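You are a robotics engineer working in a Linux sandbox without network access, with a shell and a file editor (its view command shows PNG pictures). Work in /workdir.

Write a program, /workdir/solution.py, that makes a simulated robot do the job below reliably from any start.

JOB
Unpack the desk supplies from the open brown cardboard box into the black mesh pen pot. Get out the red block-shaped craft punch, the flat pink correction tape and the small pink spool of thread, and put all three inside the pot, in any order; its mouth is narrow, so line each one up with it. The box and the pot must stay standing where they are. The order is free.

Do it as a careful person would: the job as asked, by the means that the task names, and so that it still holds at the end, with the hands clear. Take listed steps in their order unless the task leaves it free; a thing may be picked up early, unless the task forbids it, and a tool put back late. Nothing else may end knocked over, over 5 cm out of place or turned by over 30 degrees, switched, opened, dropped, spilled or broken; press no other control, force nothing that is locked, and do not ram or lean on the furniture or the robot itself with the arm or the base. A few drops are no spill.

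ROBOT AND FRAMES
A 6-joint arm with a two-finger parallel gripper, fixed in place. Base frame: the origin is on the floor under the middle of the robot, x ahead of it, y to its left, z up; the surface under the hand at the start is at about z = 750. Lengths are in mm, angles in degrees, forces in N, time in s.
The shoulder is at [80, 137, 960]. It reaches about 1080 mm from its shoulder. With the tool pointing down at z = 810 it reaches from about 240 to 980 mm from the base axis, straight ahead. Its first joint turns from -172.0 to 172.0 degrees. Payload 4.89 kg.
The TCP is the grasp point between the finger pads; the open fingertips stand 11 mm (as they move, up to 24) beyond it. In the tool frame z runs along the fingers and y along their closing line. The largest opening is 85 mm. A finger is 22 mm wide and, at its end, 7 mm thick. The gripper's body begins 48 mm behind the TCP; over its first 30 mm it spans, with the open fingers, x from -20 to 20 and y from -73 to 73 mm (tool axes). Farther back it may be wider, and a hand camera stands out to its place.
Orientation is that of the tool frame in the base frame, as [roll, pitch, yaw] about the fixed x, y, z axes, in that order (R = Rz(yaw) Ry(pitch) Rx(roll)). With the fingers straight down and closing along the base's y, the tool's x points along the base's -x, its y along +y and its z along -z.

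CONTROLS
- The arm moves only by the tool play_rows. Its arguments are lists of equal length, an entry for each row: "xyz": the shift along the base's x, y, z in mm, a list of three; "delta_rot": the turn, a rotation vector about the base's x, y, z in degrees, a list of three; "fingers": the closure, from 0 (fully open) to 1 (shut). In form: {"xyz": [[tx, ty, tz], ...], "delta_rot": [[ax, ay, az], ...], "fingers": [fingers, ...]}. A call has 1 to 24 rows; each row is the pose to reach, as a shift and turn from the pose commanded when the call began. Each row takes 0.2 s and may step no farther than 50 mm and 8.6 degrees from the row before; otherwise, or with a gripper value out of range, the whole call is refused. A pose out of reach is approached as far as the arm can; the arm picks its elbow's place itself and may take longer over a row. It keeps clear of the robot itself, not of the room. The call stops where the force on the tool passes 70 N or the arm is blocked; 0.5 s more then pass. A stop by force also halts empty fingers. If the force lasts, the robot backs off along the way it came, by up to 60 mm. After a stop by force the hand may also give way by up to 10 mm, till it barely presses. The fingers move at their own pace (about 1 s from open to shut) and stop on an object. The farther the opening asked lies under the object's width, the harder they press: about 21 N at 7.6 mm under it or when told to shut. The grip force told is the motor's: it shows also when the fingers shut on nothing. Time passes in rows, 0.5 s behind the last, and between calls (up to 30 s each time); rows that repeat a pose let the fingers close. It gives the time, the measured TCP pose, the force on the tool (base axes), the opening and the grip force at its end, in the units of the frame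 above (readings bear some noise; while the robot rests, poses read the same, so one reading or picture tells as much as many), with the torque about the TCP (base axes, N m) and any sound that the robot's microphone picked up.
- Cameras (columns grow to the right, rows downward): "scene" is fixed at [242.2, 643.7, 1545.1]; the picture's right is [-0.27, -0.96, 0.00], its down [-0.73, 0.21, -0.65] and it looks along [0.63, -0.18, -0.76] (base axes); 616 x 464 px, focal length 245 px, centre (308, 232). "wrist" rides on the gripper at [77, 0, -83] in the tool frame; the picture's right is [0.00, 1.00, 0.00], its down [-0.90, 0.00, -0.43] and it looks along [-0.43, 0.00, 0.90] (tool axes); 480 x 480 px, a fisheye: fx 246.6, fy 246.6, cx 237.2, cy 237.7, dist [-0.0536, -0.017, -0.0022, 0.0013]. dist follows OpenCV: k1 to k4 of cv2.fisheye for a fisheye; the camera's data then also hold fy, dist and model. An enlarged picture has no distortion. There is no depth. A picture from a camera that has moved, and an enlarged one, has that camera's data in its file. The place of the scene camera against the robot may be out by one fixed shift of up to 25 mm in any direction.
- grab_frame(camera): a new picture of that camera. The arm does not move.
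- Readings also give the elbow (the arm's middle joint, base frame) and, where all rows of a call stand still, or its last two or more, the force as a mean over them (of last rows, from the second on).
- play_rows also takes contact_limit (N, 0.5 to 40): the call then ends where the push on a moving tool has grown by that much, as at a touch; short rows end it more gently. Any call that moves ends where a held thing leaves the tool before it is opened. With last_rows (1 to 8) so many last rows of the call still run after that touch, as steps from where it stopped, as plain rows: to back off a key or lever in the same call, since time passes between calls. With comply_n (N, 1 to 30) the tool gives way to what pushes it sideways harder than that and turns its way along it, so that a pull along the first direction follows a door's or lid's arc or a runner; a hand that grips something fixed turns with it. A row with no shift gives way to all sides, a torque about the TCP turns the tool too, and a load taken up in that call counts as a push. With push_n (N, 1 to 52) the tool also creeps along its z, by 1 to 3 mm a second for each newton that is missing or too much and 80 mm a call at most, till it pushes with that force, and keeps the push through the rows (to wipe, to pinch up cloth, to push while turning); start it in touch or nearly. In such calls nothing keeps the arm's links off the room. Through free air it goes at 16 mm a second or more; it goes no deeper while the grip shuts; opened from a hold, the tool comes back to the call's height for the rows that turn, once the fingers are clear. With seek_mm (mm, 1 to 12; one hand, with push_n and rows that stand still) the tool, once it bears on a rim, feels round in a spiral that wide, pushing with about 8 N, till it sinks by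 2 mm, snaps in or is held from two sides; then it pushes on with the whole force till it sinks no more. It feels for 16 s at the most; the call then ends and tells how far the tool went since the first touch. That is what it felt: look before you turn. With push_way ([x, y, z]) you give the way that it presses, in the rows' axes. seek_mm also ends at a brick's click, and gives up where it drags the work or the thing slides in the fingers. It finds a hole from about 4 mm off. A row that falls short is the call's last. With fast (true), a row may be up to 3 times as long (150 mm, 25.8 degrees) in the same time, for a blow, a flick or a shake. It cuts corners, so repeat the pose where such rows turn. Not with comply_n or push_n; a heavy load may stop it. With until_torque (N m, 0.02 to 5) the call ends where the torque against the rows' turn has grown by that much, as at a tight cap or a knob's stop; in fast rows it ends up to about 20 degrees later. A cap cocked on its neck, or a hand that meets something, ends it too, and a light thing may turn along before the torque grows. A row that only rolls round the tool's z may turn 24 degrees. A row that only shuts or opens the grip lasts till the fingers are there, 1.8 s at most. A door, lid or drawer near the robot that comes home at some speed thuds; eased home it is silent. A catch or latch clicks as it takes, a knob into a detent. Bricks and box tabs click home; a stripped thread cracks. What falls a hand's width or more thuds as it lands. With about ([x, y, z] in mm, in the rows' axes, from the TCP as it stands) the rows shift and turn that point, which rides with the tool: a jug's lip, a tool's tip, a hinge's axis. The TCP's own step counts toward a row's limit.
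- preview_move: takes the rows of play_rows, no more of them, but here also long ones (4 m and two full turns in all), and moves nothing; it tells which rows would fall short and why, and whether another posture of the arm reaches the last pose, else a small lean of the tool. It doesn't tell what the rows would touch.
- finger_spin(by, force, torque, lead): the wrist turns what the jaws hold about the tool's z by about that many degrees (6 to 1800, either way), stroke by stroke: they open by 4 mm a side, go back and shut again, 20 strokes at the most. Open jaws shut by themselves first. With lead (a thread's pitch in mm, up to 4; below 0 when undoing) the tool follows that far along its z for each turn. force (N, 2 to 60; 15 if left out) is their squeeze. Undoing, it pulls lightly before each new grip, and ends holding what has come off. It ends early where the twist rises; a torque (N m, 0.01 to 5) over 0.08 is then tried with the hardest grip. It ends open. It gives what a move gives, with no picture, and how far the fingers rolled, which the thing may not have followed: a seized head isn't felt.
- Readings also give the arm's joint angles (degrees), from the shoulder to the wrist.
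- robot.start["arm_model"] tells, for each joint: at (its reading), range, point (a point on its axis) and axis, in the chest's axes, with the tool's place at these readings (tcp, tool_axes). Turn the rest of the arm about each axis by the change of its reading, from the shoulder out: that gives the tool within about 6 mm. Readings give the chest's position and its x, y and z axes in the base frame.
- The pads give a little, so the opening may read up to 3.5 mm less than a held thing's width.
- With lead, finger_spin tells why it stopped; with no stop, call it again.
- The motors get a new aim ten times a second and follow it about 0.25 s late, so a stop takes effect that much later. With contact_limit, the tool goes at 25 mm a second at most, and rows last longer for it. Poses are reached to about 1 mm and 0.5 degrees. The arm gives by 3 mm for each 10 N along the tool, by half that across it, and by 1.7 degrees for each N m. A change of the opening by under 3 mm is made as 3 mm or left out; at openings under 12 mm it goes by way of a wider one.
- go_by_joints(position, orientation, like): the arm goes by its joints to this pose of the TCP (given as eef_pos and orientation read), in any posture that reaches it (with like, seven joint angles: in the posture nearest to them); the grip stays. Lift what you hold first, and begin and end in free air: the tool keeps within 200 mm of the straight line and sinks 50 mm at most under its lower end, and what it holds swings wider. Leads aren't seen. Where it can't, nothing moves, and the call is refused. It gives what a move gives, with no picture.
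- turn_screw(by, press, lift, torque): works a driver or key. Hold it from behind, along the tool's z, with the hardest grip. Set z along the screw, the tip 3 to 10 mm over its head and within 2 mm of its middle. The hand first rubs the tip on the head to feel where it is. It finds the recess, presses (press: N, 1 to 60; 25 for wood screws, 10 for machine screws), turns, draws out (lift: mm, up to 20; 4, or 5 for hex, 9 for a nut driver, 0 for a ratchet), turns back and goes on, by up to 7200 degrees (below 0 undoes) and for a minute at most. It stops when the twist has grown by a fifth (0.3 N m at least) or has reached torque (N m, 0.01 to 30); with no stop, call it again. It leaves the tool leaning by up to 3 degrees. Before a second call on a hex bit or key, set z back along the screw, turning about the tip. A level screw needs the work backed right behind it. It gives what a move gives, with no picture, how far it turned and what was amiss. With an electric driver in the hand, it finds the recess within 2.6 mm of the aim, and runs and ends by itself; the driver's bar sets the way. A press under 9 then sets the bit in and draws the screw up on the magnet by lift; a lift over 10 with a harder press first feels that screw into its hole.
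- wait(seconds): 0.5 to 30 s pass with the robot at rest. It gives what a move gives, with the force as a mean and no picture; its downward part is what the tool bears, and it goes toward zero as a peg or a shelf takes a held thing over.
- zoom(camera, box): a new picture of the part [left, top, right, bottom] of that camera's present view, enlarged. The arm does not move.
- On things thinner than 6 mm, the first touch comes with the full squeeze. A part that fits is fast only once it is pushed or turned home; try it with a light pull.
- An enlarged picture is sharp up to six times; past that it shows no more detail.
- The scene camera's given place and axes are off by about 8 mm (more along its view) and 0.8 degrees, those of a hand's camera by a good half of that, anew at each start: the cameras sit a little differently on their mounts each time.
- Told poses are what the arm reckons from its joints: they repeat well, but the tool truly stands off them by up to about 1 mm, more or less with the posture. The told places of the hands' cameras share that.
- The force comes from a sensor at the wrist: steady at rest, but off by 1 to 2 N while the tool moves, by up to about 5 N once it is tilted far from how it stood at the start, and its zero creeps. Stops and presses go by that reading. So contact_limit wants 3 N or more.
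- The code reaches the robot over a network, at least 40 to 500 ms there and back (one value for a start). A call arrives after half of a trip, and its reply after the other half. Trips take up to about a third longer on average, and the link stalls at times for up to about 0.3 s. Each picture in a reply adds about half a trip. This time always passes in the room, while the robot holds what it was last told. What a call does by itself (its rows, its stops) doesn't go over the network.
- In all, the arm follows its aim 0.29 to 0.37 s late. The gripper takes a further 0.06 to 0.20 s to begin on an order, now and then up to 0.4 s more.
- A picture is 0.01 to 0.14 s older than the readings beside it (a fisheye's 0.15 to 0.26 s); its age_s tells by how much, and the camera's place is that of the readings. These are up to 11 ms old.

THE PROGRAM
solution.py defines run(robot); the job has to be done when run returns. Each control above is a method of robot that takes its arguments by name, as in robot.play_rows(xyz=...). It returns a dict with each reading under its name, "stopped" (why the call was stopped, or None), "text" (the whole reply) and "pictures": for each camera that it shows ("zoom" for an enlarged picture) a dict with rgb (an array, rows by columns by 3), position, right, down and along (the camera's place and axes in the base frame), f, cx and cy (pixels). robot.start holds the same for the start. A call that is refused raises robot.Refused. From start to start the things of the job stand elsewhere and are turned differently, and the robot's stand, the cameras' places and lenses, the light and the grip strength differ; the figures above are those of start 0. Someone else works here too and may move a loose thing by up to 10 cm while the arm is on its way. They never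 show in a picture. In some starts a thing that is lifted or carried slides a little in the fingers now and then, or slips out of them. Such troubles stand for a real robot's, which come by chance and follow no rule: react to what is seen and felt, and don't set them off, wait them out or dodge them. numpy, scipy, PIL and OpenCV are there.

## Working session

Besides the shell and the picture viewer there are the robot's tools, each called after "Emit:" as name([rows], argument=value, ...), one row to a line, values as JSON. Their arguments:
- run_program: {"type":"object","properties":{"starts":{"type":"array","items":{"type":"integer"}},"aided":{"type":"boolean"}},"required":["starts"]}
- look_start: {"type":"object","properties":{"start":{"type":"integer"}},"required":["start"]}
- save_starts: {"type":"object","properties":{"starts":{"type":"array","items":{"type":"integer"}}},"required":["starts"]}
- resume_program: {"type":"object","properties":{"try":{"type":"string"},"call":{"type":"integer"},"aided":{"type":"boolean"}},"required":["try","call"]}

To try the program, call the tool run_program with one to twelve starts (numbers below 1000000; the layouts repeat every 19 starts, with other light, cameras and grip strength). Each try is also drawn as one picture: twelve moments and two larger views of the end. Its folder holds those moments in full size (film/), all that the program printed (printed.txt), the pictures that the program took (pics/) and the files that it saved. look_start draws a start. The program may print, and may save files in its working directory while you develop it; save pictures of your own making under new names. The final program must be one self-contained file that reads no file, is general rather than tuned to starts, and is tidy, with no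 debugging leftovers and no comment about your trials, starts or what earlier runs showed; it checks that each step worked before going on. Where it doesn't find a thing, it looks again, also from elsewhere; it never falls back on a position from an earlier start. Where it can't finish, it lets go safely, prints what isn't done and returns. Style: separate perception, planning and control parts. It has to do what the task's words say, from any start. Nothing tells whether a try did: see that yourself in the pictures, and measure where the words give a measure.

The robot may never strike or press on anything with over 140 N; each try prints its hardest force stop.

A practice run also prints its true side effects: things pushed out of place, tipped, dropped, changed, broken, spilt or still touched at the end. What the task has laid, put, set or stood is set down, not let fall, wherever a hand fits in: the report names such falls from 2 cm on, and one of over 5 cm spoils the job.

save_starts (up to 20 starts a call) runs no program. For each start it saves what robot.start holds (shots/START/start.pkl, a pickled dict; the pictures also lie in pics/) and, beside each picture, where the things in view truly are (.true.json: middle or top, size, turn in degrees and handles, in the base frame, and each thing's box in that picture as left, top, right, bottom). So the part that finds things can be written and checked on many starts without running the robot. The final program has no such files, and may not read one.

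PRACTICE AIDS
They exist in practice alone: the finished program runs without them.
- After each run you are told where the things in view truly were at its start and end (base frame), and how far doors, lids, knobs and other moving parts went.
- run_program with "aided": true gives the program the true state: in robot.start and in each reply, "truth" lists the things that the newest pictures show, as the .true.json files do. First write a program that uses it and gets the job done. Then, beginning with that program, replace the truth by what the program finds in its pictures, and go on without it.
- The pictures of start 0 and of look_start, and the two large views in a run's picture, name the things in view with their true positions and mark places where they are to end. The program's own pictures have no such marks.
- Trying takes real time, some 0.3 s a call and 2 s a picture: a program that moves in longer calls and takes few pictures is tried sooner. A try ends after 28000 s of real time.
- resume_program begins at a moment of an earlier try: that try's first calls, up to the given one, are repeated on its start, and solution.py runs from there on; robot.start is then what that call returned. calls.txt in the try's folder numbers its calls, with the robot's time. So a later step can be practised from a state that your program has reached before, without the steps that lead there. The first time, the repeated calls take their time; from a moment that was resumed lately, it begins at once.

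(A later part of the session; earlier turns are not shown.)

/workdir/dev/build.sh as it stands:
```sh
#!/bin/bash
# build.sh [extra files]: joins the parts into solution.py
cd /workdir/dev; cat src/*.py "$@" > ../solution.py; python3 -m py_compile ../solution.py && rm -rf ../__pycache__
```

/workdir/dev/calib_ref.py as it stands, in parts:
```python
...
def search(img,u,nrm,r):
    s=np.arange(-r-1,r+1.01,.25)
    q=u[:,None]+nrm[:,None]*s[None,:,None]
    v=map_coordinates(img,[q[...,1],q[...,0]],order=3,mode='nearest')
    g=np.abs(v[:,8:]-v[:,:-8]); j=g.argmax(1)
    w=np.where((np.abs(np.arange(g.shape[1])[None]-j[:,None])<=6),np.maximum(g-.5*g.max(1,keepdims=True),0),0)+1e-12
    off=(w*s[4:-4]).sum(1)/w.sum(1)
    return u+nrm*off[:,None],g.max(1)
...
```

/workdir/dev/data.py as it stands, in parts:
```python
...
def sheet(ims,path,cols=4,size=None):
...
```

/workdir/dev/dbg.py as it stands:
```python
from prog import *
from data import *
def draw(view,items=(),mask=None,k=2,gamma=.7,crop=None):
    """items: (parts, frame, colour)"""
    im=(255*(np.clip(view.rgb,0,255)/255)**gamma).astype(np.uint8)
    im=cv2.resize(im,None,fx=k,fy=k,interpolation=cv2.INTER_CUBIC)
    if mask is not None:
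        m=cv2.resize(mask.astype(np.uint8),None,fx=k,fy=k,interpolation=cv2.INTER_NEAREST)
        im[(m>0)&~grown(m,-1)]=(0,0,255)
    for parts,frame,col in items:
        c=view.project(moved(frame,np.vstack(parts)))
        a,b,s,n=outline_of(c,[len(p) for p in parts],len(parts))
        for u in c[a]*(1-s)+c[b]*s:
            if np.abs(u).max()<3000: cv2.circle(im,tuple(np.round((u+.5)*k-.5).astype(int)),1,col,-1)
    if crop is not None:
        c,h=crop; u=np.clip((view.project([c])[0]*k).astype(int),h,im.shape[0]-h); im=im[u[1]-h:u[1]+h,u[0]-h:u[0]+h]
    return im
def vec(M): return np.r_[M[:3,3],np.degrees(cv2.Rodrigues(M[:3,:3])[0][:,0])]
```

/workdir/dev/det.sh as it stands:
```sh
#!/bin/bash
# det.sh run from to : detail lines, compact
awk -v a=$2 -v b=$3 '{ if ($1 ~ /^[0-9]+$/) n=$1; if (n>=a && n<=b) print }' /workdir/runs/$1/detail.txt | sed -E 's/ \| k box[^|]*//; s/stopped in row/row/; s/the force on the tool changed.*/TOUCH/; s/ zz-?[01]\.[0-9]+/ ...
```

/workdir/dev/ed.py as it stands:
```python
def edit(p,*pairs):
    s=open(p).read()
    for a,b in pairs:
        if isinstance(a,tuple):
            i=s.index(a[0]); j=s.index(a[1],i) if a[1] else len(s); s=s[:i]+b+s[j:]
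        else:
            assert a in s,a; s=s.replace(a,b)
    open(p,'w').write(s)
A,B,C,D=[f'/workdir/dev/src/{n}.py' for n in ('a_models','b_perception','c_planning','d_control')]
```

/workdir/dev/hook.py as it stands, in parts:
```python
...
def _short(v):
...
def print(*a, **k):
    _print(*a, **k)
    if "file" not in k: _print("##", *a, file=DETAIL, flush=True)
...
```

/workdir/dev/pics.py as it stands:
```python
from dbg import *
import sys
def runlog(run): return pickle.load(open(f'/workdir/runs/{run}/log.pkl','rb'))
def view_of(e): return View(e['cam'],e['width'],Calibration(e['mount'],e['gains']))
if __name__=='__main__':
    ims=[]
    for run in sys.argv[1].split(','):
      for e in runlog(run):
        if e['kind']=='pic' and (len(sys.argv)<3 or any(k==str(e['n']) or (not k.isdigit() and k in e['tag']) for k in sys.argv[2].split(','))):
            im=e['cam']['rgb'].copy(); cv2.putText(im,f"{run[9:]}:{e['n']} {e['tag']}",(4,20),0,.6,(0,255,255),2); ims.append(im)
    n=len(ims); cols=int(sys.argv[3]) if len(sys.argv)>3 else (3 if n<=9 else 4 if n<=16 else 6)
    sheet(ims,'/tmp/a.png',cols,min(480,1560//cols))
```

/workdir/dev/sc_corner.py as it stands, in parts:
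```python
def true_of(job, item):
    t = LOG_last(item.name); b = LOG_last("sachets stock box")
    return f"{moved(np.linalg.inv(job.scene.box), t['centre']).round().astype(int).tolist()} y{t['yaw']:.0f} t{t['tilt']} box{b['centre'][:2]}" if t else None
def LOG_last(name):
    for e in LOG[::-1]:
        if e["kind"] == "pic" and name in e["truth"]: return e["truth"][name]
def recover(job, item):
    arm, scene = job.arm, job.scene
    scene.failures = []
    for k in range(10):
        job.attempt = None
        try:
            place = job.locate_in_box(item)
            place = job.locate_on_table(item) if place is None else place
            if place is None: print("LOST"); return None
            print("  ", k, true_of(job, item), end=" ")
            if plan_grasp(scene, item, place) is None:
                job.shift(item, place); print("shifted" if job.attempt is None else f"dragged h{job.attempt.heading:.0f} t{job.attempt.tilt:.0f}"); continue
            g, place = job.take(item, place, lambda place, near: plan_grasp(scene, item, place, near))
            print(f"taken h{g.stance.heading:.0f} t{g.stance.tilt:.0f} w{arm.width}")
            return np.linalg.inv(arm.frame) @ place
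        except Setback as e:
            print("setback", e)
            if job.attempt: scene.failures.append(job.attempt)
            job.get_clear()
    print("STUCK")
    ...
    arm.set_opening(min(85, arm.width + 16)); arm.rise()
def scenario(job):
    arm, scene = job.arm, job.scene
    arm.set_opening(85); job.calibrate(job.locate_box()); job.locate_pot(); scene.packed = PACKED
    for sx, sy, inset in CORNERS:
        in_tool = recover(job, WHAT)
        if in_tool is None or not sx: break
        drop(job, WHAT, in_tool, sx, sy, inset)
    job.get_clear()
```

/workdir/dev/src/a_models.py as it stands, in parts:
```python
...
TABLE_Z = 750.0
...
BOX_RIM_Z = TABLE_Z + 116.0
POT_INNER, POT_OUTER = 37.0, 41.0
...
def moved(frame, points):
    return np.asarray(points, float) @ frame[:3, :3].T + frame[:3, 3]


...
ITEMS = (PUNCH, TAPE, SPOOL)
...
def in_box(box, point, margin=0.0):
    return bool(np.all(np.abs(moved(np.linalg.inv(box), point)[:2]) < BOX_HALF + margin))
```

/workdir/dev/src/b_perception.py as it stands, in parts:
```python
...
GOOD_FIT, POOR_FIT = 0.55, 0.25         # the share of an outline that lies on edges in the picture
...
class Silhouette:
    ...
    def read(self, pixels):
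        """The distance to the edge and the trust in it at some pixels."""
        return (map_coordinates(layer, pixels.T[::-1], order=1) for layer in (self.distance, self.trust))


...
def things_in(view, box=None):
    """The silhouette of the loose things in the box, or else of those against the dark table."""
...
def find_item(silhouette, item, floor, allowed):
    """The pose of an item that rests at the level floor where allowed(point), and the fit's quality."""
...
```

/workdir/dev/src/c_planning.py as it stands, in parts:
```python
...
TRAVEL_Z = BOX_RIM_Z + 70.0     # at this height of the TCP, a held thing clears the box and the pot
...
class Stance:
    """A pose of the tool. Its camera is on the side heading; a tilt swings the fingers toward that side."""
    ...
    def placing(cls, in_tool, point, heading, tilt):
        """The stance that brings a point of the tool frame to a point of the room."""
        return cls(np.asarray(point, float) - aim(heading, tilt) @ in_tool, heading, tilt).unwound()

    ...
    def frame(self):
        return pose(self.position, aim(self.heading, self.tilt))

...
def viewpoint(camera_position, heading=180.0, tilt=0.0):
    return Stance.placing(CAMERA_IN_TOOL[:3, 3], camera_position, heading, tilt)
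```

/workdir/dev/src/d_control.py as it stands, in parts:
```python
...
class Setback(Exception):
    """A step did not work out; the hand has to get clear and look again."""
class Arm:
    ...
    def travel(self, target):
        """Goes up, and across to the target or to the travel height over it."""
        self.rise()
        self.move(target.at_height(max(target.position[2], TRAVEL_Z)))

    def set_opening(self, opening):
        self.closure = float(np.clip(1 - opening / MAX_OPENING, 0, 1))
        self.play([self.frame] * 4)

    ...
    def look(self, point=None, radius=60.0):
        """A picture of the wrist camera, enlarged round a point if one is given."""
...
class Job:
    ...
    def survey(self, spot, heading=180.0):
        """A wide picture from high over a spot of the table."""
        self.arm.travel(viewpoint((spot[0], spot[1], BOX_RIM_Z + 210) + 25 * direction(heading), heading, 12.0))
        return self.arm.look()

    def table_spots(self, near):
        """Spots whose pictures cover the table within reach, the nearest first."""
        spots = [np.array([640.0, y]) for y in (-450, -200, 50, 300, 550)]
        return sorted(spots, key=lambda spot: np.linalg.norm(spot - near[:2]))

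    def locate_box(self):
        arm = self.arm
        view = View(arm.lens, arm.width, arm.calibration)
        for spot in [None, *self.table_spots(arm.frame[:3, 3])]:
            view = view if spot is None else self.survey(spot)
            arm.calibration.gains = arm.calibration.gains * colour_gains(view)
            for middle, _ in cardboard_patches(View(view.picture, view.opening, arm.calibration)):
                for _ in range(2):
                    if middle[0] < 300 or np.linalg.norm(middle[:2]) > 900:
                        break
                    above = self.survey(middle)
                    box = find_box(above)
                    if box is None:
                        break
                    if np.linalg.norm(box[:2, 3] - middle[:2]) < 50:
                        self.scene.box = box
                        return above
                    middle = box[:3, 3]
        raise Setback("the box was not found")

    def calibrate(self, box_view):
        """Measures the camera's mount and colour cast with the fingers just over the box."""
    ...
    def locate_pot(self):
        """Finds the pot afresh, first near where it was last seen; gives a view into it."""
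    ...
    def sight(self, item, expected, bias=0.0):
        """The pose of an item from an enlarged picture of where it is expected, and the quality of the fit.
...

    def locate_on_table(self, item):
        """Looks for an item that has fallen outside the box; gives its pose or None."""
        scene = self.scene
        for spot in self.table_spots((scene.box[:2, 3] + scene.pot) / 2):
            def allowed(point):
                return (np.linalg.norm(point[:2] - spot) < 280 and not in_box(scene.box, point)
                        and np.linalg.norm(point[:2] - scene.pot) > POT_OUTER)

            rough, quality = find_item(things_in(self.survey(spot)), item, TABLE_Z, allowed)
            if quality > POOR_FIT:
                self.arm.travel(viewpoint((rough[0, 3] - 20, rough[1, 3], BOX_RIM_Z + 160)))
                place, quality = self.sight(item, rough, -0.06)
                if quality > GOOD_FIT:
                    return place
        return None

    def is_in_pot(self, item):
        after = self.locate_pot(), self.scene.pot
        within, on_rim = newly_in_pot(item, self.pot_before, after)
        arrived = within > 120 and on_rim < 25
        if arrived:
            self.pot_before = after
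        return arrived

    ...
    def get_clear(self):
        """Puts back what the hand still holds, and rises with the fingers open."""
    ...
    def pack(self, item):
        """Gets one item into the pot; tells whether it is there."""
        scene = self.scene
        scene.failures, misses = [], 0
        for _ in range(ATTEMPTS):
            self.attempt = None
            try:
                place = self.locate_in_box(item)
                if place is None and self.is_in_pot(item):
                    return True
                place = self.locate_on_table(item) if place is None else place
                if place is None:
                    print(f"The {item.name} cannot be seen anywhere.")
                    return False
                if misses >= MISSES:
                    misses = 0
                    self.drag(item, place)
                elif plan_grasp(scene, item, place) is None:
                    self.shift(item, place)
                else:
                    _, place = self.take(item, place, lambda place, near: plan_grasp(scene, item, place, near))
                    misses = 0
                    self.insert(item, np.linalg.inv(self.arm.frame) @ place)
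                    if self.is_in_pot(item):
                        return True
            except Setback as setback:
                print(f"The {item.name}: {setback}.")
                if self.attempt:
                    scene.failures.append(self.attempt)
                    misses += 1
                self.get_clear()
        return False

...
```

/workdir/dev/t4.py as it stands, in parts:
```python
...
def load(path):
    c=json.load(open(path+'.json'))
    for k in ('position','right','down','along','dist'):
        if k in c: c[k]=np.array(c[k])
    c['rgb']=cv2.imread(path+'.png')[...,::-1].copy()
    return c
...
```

View /workdir/runs/017_start21/film.png

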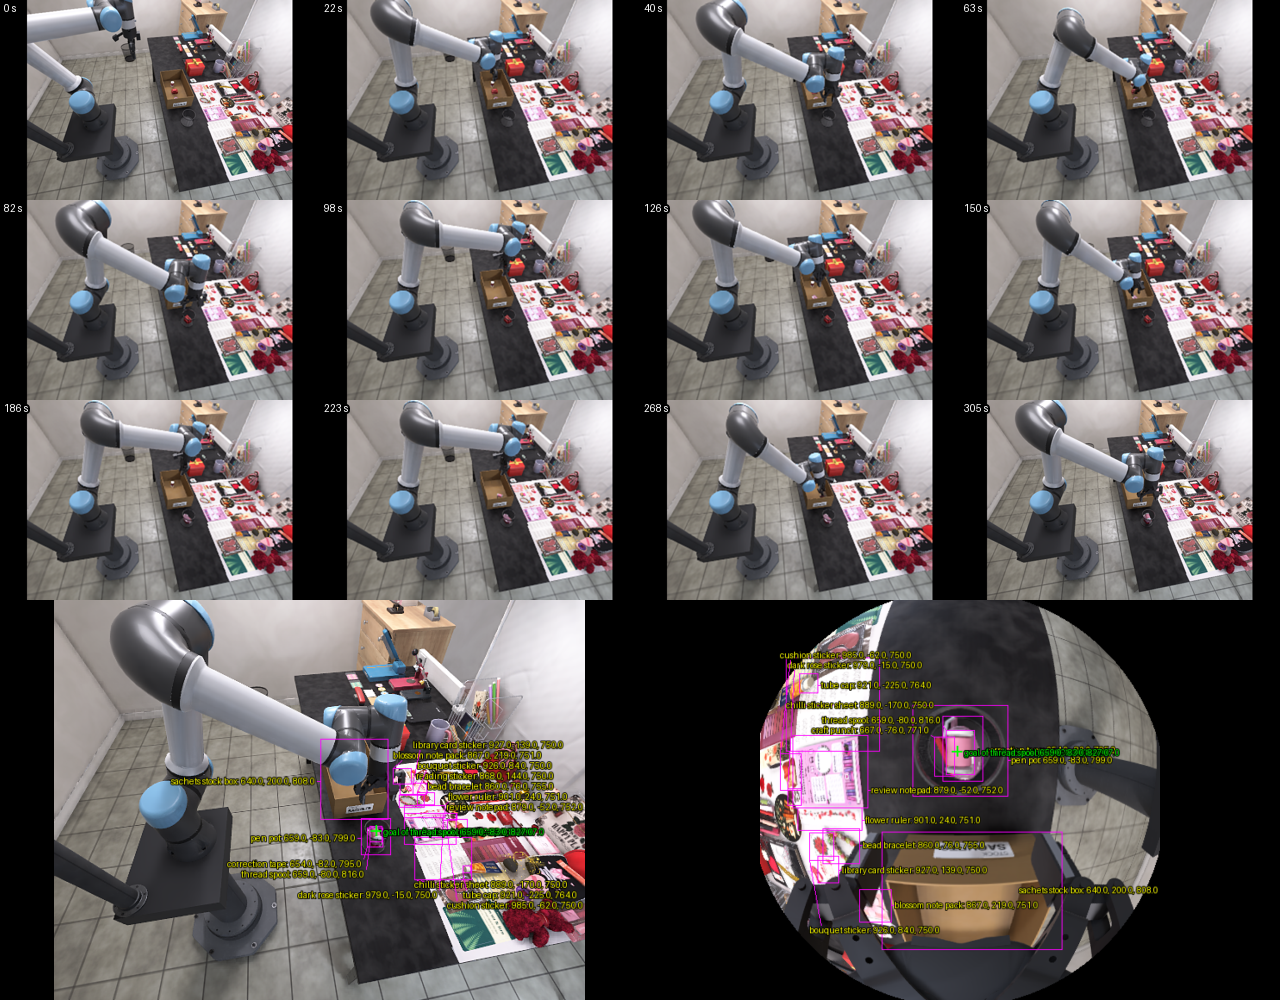

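```bash
cd /workdir/dev && cat > slips.py <<'EOF'
import re,glob,sys
for f in sorted(glob.glob('/workdir/runs/%s*/detail.txt'%p)[i] for p in sys.argv[1:] for i in range(len(glob.glob('/workdir/runs/%s*/detail.txt'%p)))):
    L=open(f).read().split('\n'); box=pot=None
    for i,l in enumerate(L):
        m=re.search(r'k box \[(\d+), (-?\d+)',l); box=m.groups() if m else box
        m=re.search(r'n pot \[(\d+), (-?\d+)',l); pot=m.groups() if m else pot
        if l.startswith('## The') and ('left the tool' in l or 'slipped' in l):
            name=l.split(':')[0][-5:]; prev=next(x for x in L[i-1::-1] if re.match(r'\d+ t',x))
            land=next((re.search(name+r' (\[[^|]*)',x).group(1) for x in L[i:] if 'PIC' in x and re.search(name+r' \[',x)),None)
            print(f.split('/')[3][4:],name,prev.split()[2],re.search(r'\[.*?\]',prev).group(0),'->',land,'box',box,'pot',pot)
EOF
python3 slips.py 011 017; grep -h "newly_in_pot" ../runs/017*/detail.txt | awk '{print $2,$4,$5}' | sort | tr '\n' ';'
```

```text
start11  tape set_down/feel [659.9, 199.5, 793.2] -> [673, 199, 760] y-60 t0  box ('640', '200') pot ('676', '-315')
start11  tape travel/move [674.0, -176.3, 942.0] -> [670, -104, 757] y-99 t0  box ('640', '200') pot ('676', '-315')
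start11 spool travel/move [673.8, -213.7, 938.0] -> [672, -187, 764] y159 t90  box ('640', '200') pot ('676', '-313')
start13  tape rise/move [687.5, 117.5, 935.9] -> [698, 115, 760] y-129 t0  box ('690', '200') pot ('744', '-127')
start13  tape rise/move [700.4, 119.5, 929.1] -> [698, 115, 760] y-130 t0  box ('690', '200') pot ('744', '-127')
start16 spool travel/move [643.0, 39.7, 937.7] -> [623, 72, 767] y104 t90  box ('690', '200') pot ('613', '-186')
start2 spool travel/move [654.5, 43.4, 937.9] -> [652, 88, 767] y-1 t90  box ('640', '200') pot ('660', '-78')
start3  tape rise/move [687.3, 66.6, 870.6] -> [690, 62, 760] y-87 t0  box ('690', '150') pot ('594', '-244')
start21 punch insert/feel [661.3, -82.1, 911.3] -> [668, -76, 771] y-152 t90  box ('640', '200') pot ('661', '-82')
start21  tape rise/move [637.6, 115.1, 894.4] -> [629, 131, 760] y-94 t0  box ('640', '200') pot ('661', '-82')
start21 spool travel/move [647.5, 146.3, 939.5] -> [671, 149, 767] y59 t90  box ('640', '200') pot ('659', '-83')
start21 spool rise/move [669.5, 150.0, 934.9] -> [691, 138, 767] y61 t90  box ('640', '200') pot ('659', '-83')
start35 punch insert/feel [615.1, -185.6, 889.4] -> [616, -192, 766] y11 t0  box ('690', '200') pot ('615', '-186')
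start35  tape travel/move [615.0, -115.6, 942.6] -> [618, -70, 757] y-114 t0  box ('690', '200') pot ('615', '-185')
punch (427, 0);punch (649, 0);punch (716, 0);punch (722, 0);punch (735, 0);punch (779, 0);punch (786, 0);punch (790, 0);spool (297, 0);spool (334, 0);spool (442, 0);spool (505, 0);spool (551, 0);spool (571, 0);spool (629, 0);spool (724, 0);tape (0, 0);tape (1013, 0);tape (1078, 0);tape (1136, 0);tape (1172, 0);tape (1243, 0);tape (1261, 0);tape (1263, 0);tape (932, 0);
```

```bash
cd /workdir/dev && grep -h -A1 "sight<locate_on_table" ../runs/01[167]*/detail.txt | grep find_item | cut -c1-100; cat > e1.py <<'EOF'
from ed import *
edit(D, (('''    def table_spots(''', '''    def locate_box'''), '''    def table_spots(self, near):
        """Spots whose pictures cover the table within reach, the nearest first."""
        x = 640.0 if self.scene.box is None else self.scene.box[0, 3]
        spots = [np.array([x, y]) for y in (-450, -200, 50, 300, 550)]
        return sorted(spots, key=lambda spot: np.linalg.norm(spot - near[:2]))

'''),
(('''    def locate_on_table(''', '''    def is_in_pot'''), '''    def locate_on_table(self, item, lost_at):
        """Looks for an item outside the box, first round where it was lost; gives its pose or None."""
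        scene = self.scene
        for spot, radius in [(lost_at[:2], 120.0), *((spot, 200.0) for spot in self.table_spots(lost_at))]:
            def allowed(point):
                return (np.linalg.norm(point[:2] - spot) < radius and not in_box(scene.box, point)
                        and np.linalg.norm(point[:2] - scene.pot) > POT_OUTER)

            rough, quality = find_item(things_in(self.survey(spot)), item, TABLE_Z, allowed)
            if quality > POOR_FIT:
                self.arm.travel(viewpoint((rough[0, 3] - 20, rough[1, 3], BOX_RIM_Z + 160)))
                place, quality = self.sight(item, rough, -0.06)
                if quality > GOOD_FIT:
                    return place
        return None

'''),
("scene.failures, misses = [], 0\n", "scene.failures, misses, lost_at = [], 0, scene.box[:3, 3]\n"),
("self.locate_on_table(item) if", "self.locate_on_table(item, lost_at) if"),
('''                    if self.is_in_pot(item):
                        return True
            except''', '''                    if self.is_in_pot(item):
                        return True
                    lost_at = scene.pot
            except'''),
('''                    misses += 1
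''', '''                    misses += 1
                lost_at = self.arm.frame[:3, 3]
'''))
EOF
python3 e1.py; python3 - <<'EOF'
s=open('/workdir/dev/sc_corner.py').read()
s=s[:s.index('def recover(')]+'''
def scenario(job):
    arm, scene = job.arm, job.scene
    rng = np.random.default_rng(int(arm.lens["rgb"].sum()))
    arm.set_opening(85); job.calibrate(job.locate_box()); job.pot_before = job.locate_pot(), scene.pot
    for item in ITEMS:
        print(item.name, "false find:", _short(job.locate_on_table(item, np.r_[scene.pot + (40, 60), 0])))
    real_line_up = job.line_up
    for item in ITEMS:
        spots = [np.r_[scene.pot + rng.uniform((-15, 50), (35, 75)), TRAVEL_Z - 15], np.r_[moved(scene.box, (rng.uniform(0, 95), -rng.uniform(175, 200), 0))[:2], TRAVEL_Z - 15]]
        def line_up(item, in_tool):
            if not spots: return real_line_up(item, in_tool)
            arm.travel(Stance.placing(in_tool[:3, 3], spots.pop(), 270.0, 12.0)); arm.set_opening(60)
            arm.look(); print("   lies at", true_of(job, item), "pot", LOG_last("pen pot")["centre"])
            raise Setback("test drop")
        job.line_up = line_up
        if job.pack(item): scene.packed.append(item)
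    job.get_clear(); print([i.name for i in scene.packed])
'''
open('/workdir/dev/sc_table.py','w').write(s)
EOF
./build.sh hook.py sc_table.py; python3 - <<'EOF'
import json,glob
for k in range(19):
    f=glob.glob(f'/workdir/shots/{k}/pics/*scene.true.json')
    if f:
        T=json.load(open(f[0])); T=T if isinstance(T,list) else list(T.values())[0]
        d={t['name']:t['centre'] for t in T if 'centre' in t}; print(k,d.get('craft punch',[0,0])[:2],d.get('pen pot',[0,0])[:2],end=' | ')
EOF
```

```text
    find_item  tape -> (<[669.6, -105.3, 757.0] h-75 xz0.00 zz1.00>, 0.88)
    find_item spool -> (<[672.1, -187.6, 764.0] h73 xz0.00 zz1.00>, 0.73)
    find_item spool -> (<[671.5, -188.6, 764.0] h70 xz0.00 zz1.00>, 0.89)
    find_item spool -> (<[670.8, -187.6, 764.0] h71 xz0.00 zz1.00>, 0.89)
    find_item spool -> (<[668.1, -187.0, 764.0] h71 xz0.00 zz1.00>, 0.86)
    find_item  tape -> (<[608.5, 7.1, 757.0] h173 xz0.00 zz1.00>, 0.88)
    find_item  tape -> (<[555.7, -31.3, 757.0] h172 xz0.00 zz1.00>, 0.84)
    find_item  tape -> (<[618.1, -70.6, 757.0] h-91 xz0.00 zz1.00>, 0.84)Traceback (most recent call last):
  File "<stdin>", line 6, in <module>
TypeError: 'float' object is not iterable
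```

```bash
cd /workdir/dev && for k in 0 1 2 3 4 5 6 7 8 9 10 11 12 13 14 15 16 17 18; do f=$(ls ../runs/0*_start$k/detail.txt 2>/dev/null | tail -1); [ -n "$f" ] && echo -n "$k: $(grep -m1 -o 'k box \[[0-9]*, [0-9]*' $f | cut -c8-) / $(grep -m1 -o 'n pot \[[0-9]*, -\?[0-9]*' $f | cut -c8-) | "; done
```

```text
0: 640, 200 / 730, -64 | 1: 640, 200 / 660, -354 | 2: 640, 200 / 661, -82 | 3: 690, 150 / 594, -244 | 4: 590, 200 / 492, -283 | 8: 640, 250 / 704, -109 | 11: 640, 200 / 676, -315 | 13: 690, 200 / 744, -127 | 16: 690, 200 / 613, -186 | 18: 640, 200 / 699, -342 | 
```

Emit:
run_program(starts=[38,32], aided=true)

```text
start 38: the program ran to its end; ended at 1062 s after 529 calls; force stops 0; side effects: none; picture: runs/018_start38/film.png
truly, at the start (base frame, mm): correction tape middle [640.0, 110.0, 760.0], turned -90.0 degrees; pen pot middle [730.0, -64.0, 799.0], turned -145.0 degrees; craft punch middle [640.0, 200.0, 765.0], turned -90.0 degrees; thread spool middle [640.0, 285.0, 774.0], turned -90.0 degrees
truly, at the end (base frame, mm): correction tape middle [739.0, -80.0, 809.0], turned 91.0 degrees; pen pot middle [738.0, -79.0, 799.0], turned -156.0 degrees; craft punch middle [730.0, -78.0, 779.0], turned -1.0 degrees; thread spool middle [753.0, -79.0, 837.0], turned 179.0 degrees; review notepad middle [879.0, -52.0, 752.0], turned -89.0 degrees; bead bracelet middle [860.0, 76.0, 755.0], turned -90.0 degrees; flower ruler middle [901.0, 24.0, 751.0], turned -89.0 degrees; chilli sticker sheet middle [889.0, -170.0, 750.0], its own corners [[798.0, -110.0, 750.0], [801.0, -233.0, 751.0], [979.0, -230.0, 750.0], [977.0, -107.0, 750.0]], 100% lying open; reading sticker middle [868.0, 144.0, 750.0], turned -90.0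 degrees; bouquet sticker middle [926.0, 84.0, 750.0], turned -90.0 degrees; sachets stock box middle [640.0, 201.0, 808.0], turned 0.0 degrees; dark rose sticker middle [979.0, -15.0, 750.0], turned -90.0 degrees; cushion sticker middle [985.0, -62.0, 750.0], turned -90.0 degrees; library card sticker middle [927.0, 139.0, 750.0], turned -90.0 degrees; tube cap middle [921.0, -225.0, 764.0], turned 87.0 degrees; blossom note pack middle [867.0, 219.0, 751.0], turned -90.0 degrees
truly, parts that move: punch button slides from 0 (shut) to 6 (open) mm: -0 at the start, -0 to -0 on the way, -0 at the end; ink pad lid turns from 0 (shut) to 180 (open) degrees: 180 at the start, 180 to 180 on the way, 180 at the end; stapler arm turns from 0 (shut) to 9 (open) degrees: -0 at the start, -0 to -0 on the way, -0 at the end; tweezer arm turns from 0 (shut) to 3 (open) degrees: -0 at the start, -0 to -0 on the way, -0 at the end
craft punch false find: None
correction tape false find: None
thread spool false find: None
The craft punch: it is no longer between the fingers.
   lies at [65, -190, 762] y-14 t0 box[640.0, 200.0] pot [730.0, -64.0, 799.0]
The craft punch: test drop.
   lies at [39, -180, 775] y-82 t180 box[640.0, 201.0] pot [738.0, -79.0, 799.0]
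The craft punch: test drop.
   lies at [74, -209, 757] y22 t180 box[640.0, 201.0] pot [738.0, -79.0, 799.0]
The correction tape: test drop.
   lies at [40, -187, 766] y-131 t93 box[640.0, 201.0] pot [738.0, -79.0, 799.0]
The correction tape: test drop.
   lies at [80, -220, 771] y90 t0 box[640.0, 201.0] pot [738.0, -79.0, 799.0]
The thread spool: test drop.
   lies at [89, -228, 771] y86 t0 box[640.0, 201.0] pot [738.0, -79.0, 799.0]
The thread spool: test drop.
['craft punch', 'correction tape', 'thread spool']
calls 529 t 1062.2 real 1322

start 32: the program crashed; ended at 71 s after 32 calls; force stops 0; side effects: none; picture: runs/018_start32/film.png
truly, at the start (base frame, mm): correction tape middle [690.0, 110.0, 760.0], turned -90.0 degrees; pen pot middle [744.0, -127.0, 799.0], turned -70.0 degrees; craft punch middle [690.0, 200.0, 765.0], turned -90.0 degrees; thread spool middle [690.0, 285.0, 774.0], turned -90.0 degrees
truly, at the end (base frame, mm): correction tape middle [690.0, 110.0, 760.0], turned -90.0 degrees; pen pot middle [744.0, -127.0, 799.0], turned -70.0 degrees; craft punch middle [690.0, 200.0, 765.0], turned -90.0 degrees; thread spool middle [690.0, 285.0, 774.0], turned -90.0 degrees; box lid middle [935.0, 445.0, 847.0], turned -90.0 degrees; gift box middle [935.0, 445.0, 798.0], turned -90.0 degrees; ink pad middle [940.0, 564.0, 757.0], turned 0.0 degrees; ink pad lid middle [940.0, 637.0, 754.0], turned to 180.0 degrees (shut 0.0, open 180.0); torn sticker middle [895.0, 322.0, 750.0], turned -78.0 degrees; sachets stock box middle [690.0, 200.0, 808.0], turned 0.0 degrees; punch button middle [688.0, 200.0, 785.0], slid to -0.0 (shut 0.0, open 6.0); blossom note pack middle [917.0, 219.0, 751.0], turned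 -90.0 degrees; stapler arm middle [905.0, 848.0, 791.0], turned to -0.0 degrees (shut 0.0, open 9.0); gift card middle [995.0, 746.0, 750.0], turned -90.0 degrees; stapler middle [905.0, 850.0, 766.0], turned -90.0 degrees
truly, parts that move: punch button slides from 0 (shut) to 6 (open) mm: -0 at the start, -0 to -0 on the way, -0 at the end; ink pad lid turns from 0 (shut) to 180 (open) degrees: 180 at the start, 180 to 180 on the way, 180 at the end; stapler arm turns from 0 (shut) to 9 (open) degrees: -0 at the start, -0 to -0 on the way, -0 at the end
calls 32 t 70.5 real 72
Traceback (most recent call last):
  File "solution.py", line 1450, in run
    globals().get("scenario", Job.run)(spy.job)
    ~~~~~~~~~~~~~~~~~~~~~~~~~~~~~~~~~~^^^^^^^^^
  File "solution.py", line 1466, in scenario
    print(item.name, "false find:", _short(job.locate_on_table(item, np.r_[scene.pot + (40, 60), 0])))
                                           ~~~~~~~~~~~~~~~~~~~^^^^^^^^^^^^^^^^^^^^^^^^^^^^^^^^^^^^^^
  File "solution.py", line 1197, in locate_on_table
    rough, quality = find_item(things_in(self.survey(spot)), item, TABLE_Z, allowed)
                                         ~~~~~~~~~~~^^^^^^
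  File "solution.py", line 1082, in survey
    self.arm.travel(viewpoint((spot[0], spot[1], BOX_RIM_Z + 210) + 25 * direction(heading), heading, 12.0))
    ~~~~~~~~~~~~~~~^^^^^^^^^^^^^^^^^^^^^^^^^^^^^^^^^^^^^^^^^^^^^^^^^^^^^^^^^^^^^^^^^^^^^^^^^^^^^^^^^^^^^^^^^
  File "solution.py", line 1044, in travel
    self.move(target.at_height(max(target.position[2], TRAVEL_Z)))
    ~~~~~~~~~^^^^^^^^^^^^^^^^^^^^^^^^^^^^^^^^^^^^^^^^^^^^^^^^^^^^^
  File "solution.py", line 1013, in move
    raise Setback(self.reading["stopped"] or "the arm fell short")
<run_path>.Setback: the arm fell short
```

```bash
cd /workdir/dev && tail -4 ../runs/018_start32/detail.txt | cut -c1-200; tail -3 ../runs/018_start32/calls.txt | cut -c1-300; echo; grep -A1 "sight<locate_on_table" ../runs/018_start38/detail.txt | grep find_item | cut -c1-100 | sed 's/.*find_item//; s/ zz.*>//' | tr '\n' ';'; echo; grep -n "lies at" ../runs/018_start38/detail.txt | cut -c1-20;  ./det.sh 018_start38 130 240 220 | grep -v "travel/move\|survey<\|set_opening\|rake/\|wait\|approach/\|plan_shift\|free_pl" | cut -c1-150 | tail -52
```

```text
    find_item punch -> (None, 0.00)
30 PIC survey<locate_on_table f247 punch [690, 200, 765] y-90 t0 |  tape [690, 110, 760] y-90 t0 | spool [690, 285, 774] y-90 t0 | n pot [744, -127, 799] y-70 t0
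    find_item punch -> (None, 0.00)
## calls 32 t 70.5 real 72
30 62.5 s grab_frame
31 67.7 s play_rows
32 70.5 s play_rows

  tape -> (<[812.0, -65.3, 770.0] h91 xz0.00, 0.37); spool -> (None, 0.00); spool -> (<[479.8, 135.0, 771.5] h78 xz-1.00, 0.35); spool -> (<[489.1, -365.3, 764.0] h83 xz0.00, 0.24); punch -> (<[706.0, 10.9, 762.5] h76 xz0.00, 0.82); punch -> (<[744.1, 2.0, 762.5] h-104 xz0.00, 0.76); punch -> (<[680.0, 22.9, 775.0] h7 xz0.00, 0.74);  tape -> (<[715.8, -6.7, 757.0] h-0 xz0.00, 0.80);  tape -> (<[658.2, -37.3, 757.0] h-0 xz0.00, 0.76);  tape -> (<[678.4, 16.4, 770.0] h-133 xz0.00, 0.73); spool -> (<[721.4, -16.7, 771.5] h167 xz-1.00, 0.97); spool -> (<[729.9, -25.0, 771.5] h165 xz-1.00, 0.98); spool -> (<[759.3, -10.1, 764.0] h-150 xz0.00, 0.94);
104:##    lies at [6
161:##    lies at [3
255:##    lies at [7
309:##    lies at [4
371:##    lies at [8
425:##    lies at [8
    find_item punch -> (None, 0.00)
    find_item punch -> (<[680.7, 21.5, 775.0] h-173 xz0.00>, 0.76)
190 PIC sight<locate_on_table f824 punch [680, 21, 775] y-82 t180 |  tape [640, 111, 760] y-90 t0 | spool [640, 285, 774] y-90 t0 | n pot [738, -79, 7
    find_item punch -> (<[680.0, 22.9, 775.0] h7 xz0.00>, 0.74)
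    plan_grasp punch -> None
194 PIC sight<take f638 punch [680, 21, 775] y-82 t180 |  tape [640, 111, 760] y-90 t0 | spool [640, 285, 774] y-90 t0 | n pot [738, -79, 799] y-155 t
    find_item punch -> (<[679.6, 22.0, 775.0] h-173 xz0.00>, 0.57)
195 t387.2 take/feel [680.2, 19.1, 840.1] w64.5 F[0.6, 0.1, 0.7]  
196 t391.8 take/feel [680.9, 19.3, 796.3] w64.5 F[0.5, 0.0, 0.7]  
197 PIC take<shift f451 punch [680, 21, 775] y-82 t180 |  tape [640, 111, 760] y-90 t0 | spool [640, 285, 774] y-90 t0 | n pot [738, -79, 799] y-155 t
199 t399.3 shift/feel [679.8, 18.9, 895.8] w50.4 F[1.5, -0.2, -0.3]  
200 t402.1 shift/feel [679.6, 19.4, 935.6] w50.4 F[1.1, 0.3, -0.1]  
201 t406.9 shift/feel [658.2, 114.7, 937.6] w50.4 F[0.6, -0.5, -0.4]  
202 t411.7 shift/feel [639.7, 199.4, 939.4] w50.4 F[1.3, -0.4, -0.3]  
203 t416.5 set_down/feel [639.7, 200.0, 841.8] w50.4 F[0.7, 0.6, 0.3]  
204 t419.1 set_down/feel [639.2, 199.5, 807.9] w50.4 F[1.3, -0.5, 0.3]  
205 t421.1 set_down/feel [639.1, 199.5, 799.9] w50.4 F[1.4, 0.3, 0.2]  
    find_item punch -> (<[639.0, 202.7, 778.0] h7 xz0.00>, 0.85)
    find_item  tape -> (<[639.8, 110.0, 760.0] h-66 xz0.00>, 0.59)
    find_item spool -> (<[639.4, 287.6, 774.5] h69 xz-1.00>, 0.69)
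210 PIC sight<locate_in_box f1152 punch [639, 202, 778] y-84 t180 |  tape [640, 111, 760] y-90 t0 | spool [640, 285, 774] y-90 t0 | n pot [738, -79, 7
    find_item punch -> (<[639.6, 203.4, 778.0] h-173 xz0.00>, 0.92)
    plan_grasp punch -> G[S[639.6, 203.4, 802.4] h187 t0 w34 c0.2]
    plan_grasp punch -> G[S[639.6, 203.4, 802.4] h187 t0 w34 c0.2]
214 PIC sight<take f679 punch [639, 202, 778] y-84 t180 |  tape [640, 111, 760] y-90 t0 | spool [640, 285, 774] y-90 t0 | n pot [738, -79, 799] y-155 
    find_item punch -> (<[640.4, 202.9, 778.0] h6 xz0.00>, 0.81)
    plan_grasp punch -> G[S[640.2, 202.9, 802.4] h186 t0 w34 c0.2]
215 t442.1 take/feel [639.1, 203.0, 847.3] w48.4 F[0.8, 0.7, 0.6]  
216 t446.7 take/feel [639.3, 202.6, 803.2] w48.4 F[0.7, 0.2, 1.0]  
217 PIC take<pack f464 punch [639, 202, 778] y-84 t180 |  tape [640, 111, 760] y-90 t0 | spool [640, 285, 774] y-90 t0 | n pot [738, -79, 799] y-155 t
221 PIC line_up<line_up f443 punch [738, -14, 921] y0 t168 |  tape [640, 111, 760] y-90 t0 | spool [640, 285, 774] y-90 t0 | n pot [738, -79, 799] y-1
    find_held punch -> (<[2.6, -0.0, 22.5] h1 xz-0.01>, 0.89)
    find_pot -> ([738.4, -77.2], 0.87)
    plan_insertion punch -> I[S[738.4, -77.2, 832.6] h270 t0 e902 i866]
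223 t460.1 insert/feel [738.1, -77.9, 901.3] w34.1 F[0.3, -0.2, 0.3]  
224 t464.9 insert/feel [738.9, -77.9, 852.2] w34.1 F[0.7, 0.1, -0.1]  
225 t467.9 insert/feel [738.3, -77.7, 832.1] w34.1 F[0.2, 0.1, 0.0]  
226 PIC insert<pack f347 punch [738, -79, 807] y0 t180 |  tape [640, 111, 760] y-90 t0 | spool [640, 285, 774] y-90 t0 | n pot [738, -79, 799] y-155 t
    find_pot -> ([739.5, -75.7], 0.62)
231 PIC over_pot<locate_pot f502 punch [730, -78, 779] y-1 t180 |  tape [640, 111, 760] y-90 t0 | spool [640, 285, 774] y-90 t0 | n pot [738, -79, 799
    find_pot -> ([738.6, -77.2], 0.88)
    newly_in_pot punch -> (954, 0)
    find_item  tape -> (<[639.5, 110.3, 760.0] h-68 xz0.00>, 0.59)
    find_item spool -> (<[639.3, 287.4, 774.5] h60 xz-1.00>, 0.67)
234 PIC sight<locate_in_box f1130 punch [730, -78, 779] y-1 t180 |  tape [640, 111, 760] y-90 t0 | spool [640, 285, 774] y-90 t0 | n pot [738, -79, 79
    find_item  tape -> (<[641.5, 111.2, 760.0] h-67 xz0.00>, 0.92)
    plan_grasp  tape -> G[S[638.9, 117.5, 780.7] h293 t25 w36 c0.7]
    plan_grasp  tape -> G[S[638.9, 117.5, 780.7] h293 t25 w36 c0.7]
239 PIC sight<take f676 punch [730, -78, 779] y-1 t180 |  tape [640, 111, 760] y-90 t0 | spool [640, 285, 774] y-90 t0 | n pot [738, -79, 799] y-156 t
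    find_item  tape -> (<[640.2, 110.8, 760.0] h-67 xz0.00>, 0.90)
    plan_grasp  tape -> G[S[637.6, 117.1, 780.7] h293 t25 w36 c1.2]
240 t497.0 take/feel [637.3, 117.1, 824.7] w49.9 F[-0.5, 0.8, 1.3]  
```

```bash
cd /workdir/dev && ./det.sh 018_start38 330 540 260 | grep "line_up<\|insert<\|over_pot\|find_held\|plan_insertion\|insert/\|newly\|##" | sed -E 's/punch \[[^|]*\| //; s/\| n pot.*//' | cut -c1-150; python3 - <<'EOF'
from pics import *
E=[e for e in runlog('018_start38') if e['kind']=='pic' and ('over_pot' in e['tag'] or 'insert<' in e['tag'] or 'line_up' in e['tag'])]
ims=[]
for e in E[-12:]:
    im=(255*(e['cam']['rgb']/255)**.7).astype(np.uint8); cv2.putText(im,f"{e['n']} {e['tag']}",(4,20),0,.6,(0,255,255),2); ims.append(im)
sheet(ims,'/tmp/a.png',4,380)
EOF
```

```text
336 PIC line_up<insert f247  tape [680, 16, 766] y-131 t93 | spool [640, 285, 774] y-90 t0 
##    lies at [40, -187, 766] y-131 t93 box[640.0, 201.0] pot [738.0, -79.0, 799.0]
## The correction tape: test drop.
343 PIC over_pot<locate_pot f502  tape [680, 16, 766] y-131 t93 | spool [640, 285, 774] y-90 t0 
    newly_in_pot  tape -> (0, 0)
361 PIC line_up<line_up f429  tape [739, -14, 919] y90 t90 | spool [640, 286, 774] y-90 t0 
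    find_held  tape -> (<[-1.7, 0.3, 18.8] h180 xz-0.71>, 0.92)
    plan_insertion  tape -> I[S[739.5, -72.8, 838.6] h270 t11 e900 i862]
363 t732.9 insert/feel [739.7, -73.0, 899.5] w14.0 F[0.5, 0.7, 0.8]  
364 t737.6 insert/feel [739.7, -73.0, 851.0] w14.0 F[0.4, 0.4, 1.4]  
365 t739.9 insert/feel [739.8, -73.0, 838.4] w14.0 F[0.5, -0.1, 1.5]  
366 PIC insert<pack f326  tape [740, -77, 818] y90 t90 | spool [640, 286, 774] y-90 t0 
367 t742.2 insert/set_opening [739.8, -73.0, 838.5] w21.6 F[0.8, 0.3, 1.7]  
371 PIC over_pot<locate_pot f502  tape [739, -80, 808] y91 t95 | spool [640, 286, 774] y-90 t0 
    newly_in_pot  tape -> (621, 0)
387 PIC line_up<insert f247  tape [739, -80, 808] y91 t95 | spool [721, -18, 771] y90 t0 
##    lies at [80, -220, 771] y90 t0 box[640.0, 201.0] pot [738.0, -79.0, 799.0]
## The thread spool: test drop.
394 PIC over_pot<locate_pot f502  tape [739, -80, 808] y91 t95 | spool [721, -18, 771] y90 t0 
    newly_in_pot spool -> (36, 43)
429 PIC line_up<insert f247  tape [739, -80, 808] y91 t95 | spool [730, -26, 771] y86 t0 
##    lies at [89, -228, 771] y86 t0 box[640.0, 201.0] pot [738.0, -79.0, 799.0]
## The thread spool: test drop.
436 PIC over_pot<locate_pot f502  tape [739, -80, 808] y91 t95 | spool [730, -26, 771] y86 t0 
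    newly_in_pot spool -> (113, 34)
503 PIC over_pot<locate_pot f502  tape [739, -80, 808] y91 t95 | spool [759, -12, 764] y120 t90 
    newly_in_pot spool -> (3, 36)
519 PIC line_up<line_up f421  tape [739, -80, 808] y91 t95 | spool [738, -11, 923] y169 t72 
    find_held spool -> (<[-5.9, 0.2, 23.4] h-1 xz0.62>, 0.44)
    plan_insertion spool -> I[S[738.8, -78.3, 850.8] h270 t12 e894 i861]
521 t1047.1 insert/feel [738.9, -78.4, 893.6] w16.9 F[0.6, 0.3, 0.9]  
522 t1051.2 insert/feel [739.3, -78.4, 859.9] w16.9 F[0.3, -0.1, 2.0] row 17: TOUCH
523 PIC insert<pack f331  tape [740, -80, 808] y91 t95 | spool [739, -81, 845] y169 t73 
524 t1053.7 insert/set_opening [739.3, -78.5, 859.8] w36.4 F[0.5, 0.3, 0.5]  
528 PIC over_pot<locate_pot f502  tape [739, -80, 809] y91 t95 | spool [753, -79, 837] y179 t90 
    newly_in_pot spool -> (911, 0)
## ['craft punch', 'correction tape', 'thread spool']
## calls 529 t 1062.2 real 1322
```

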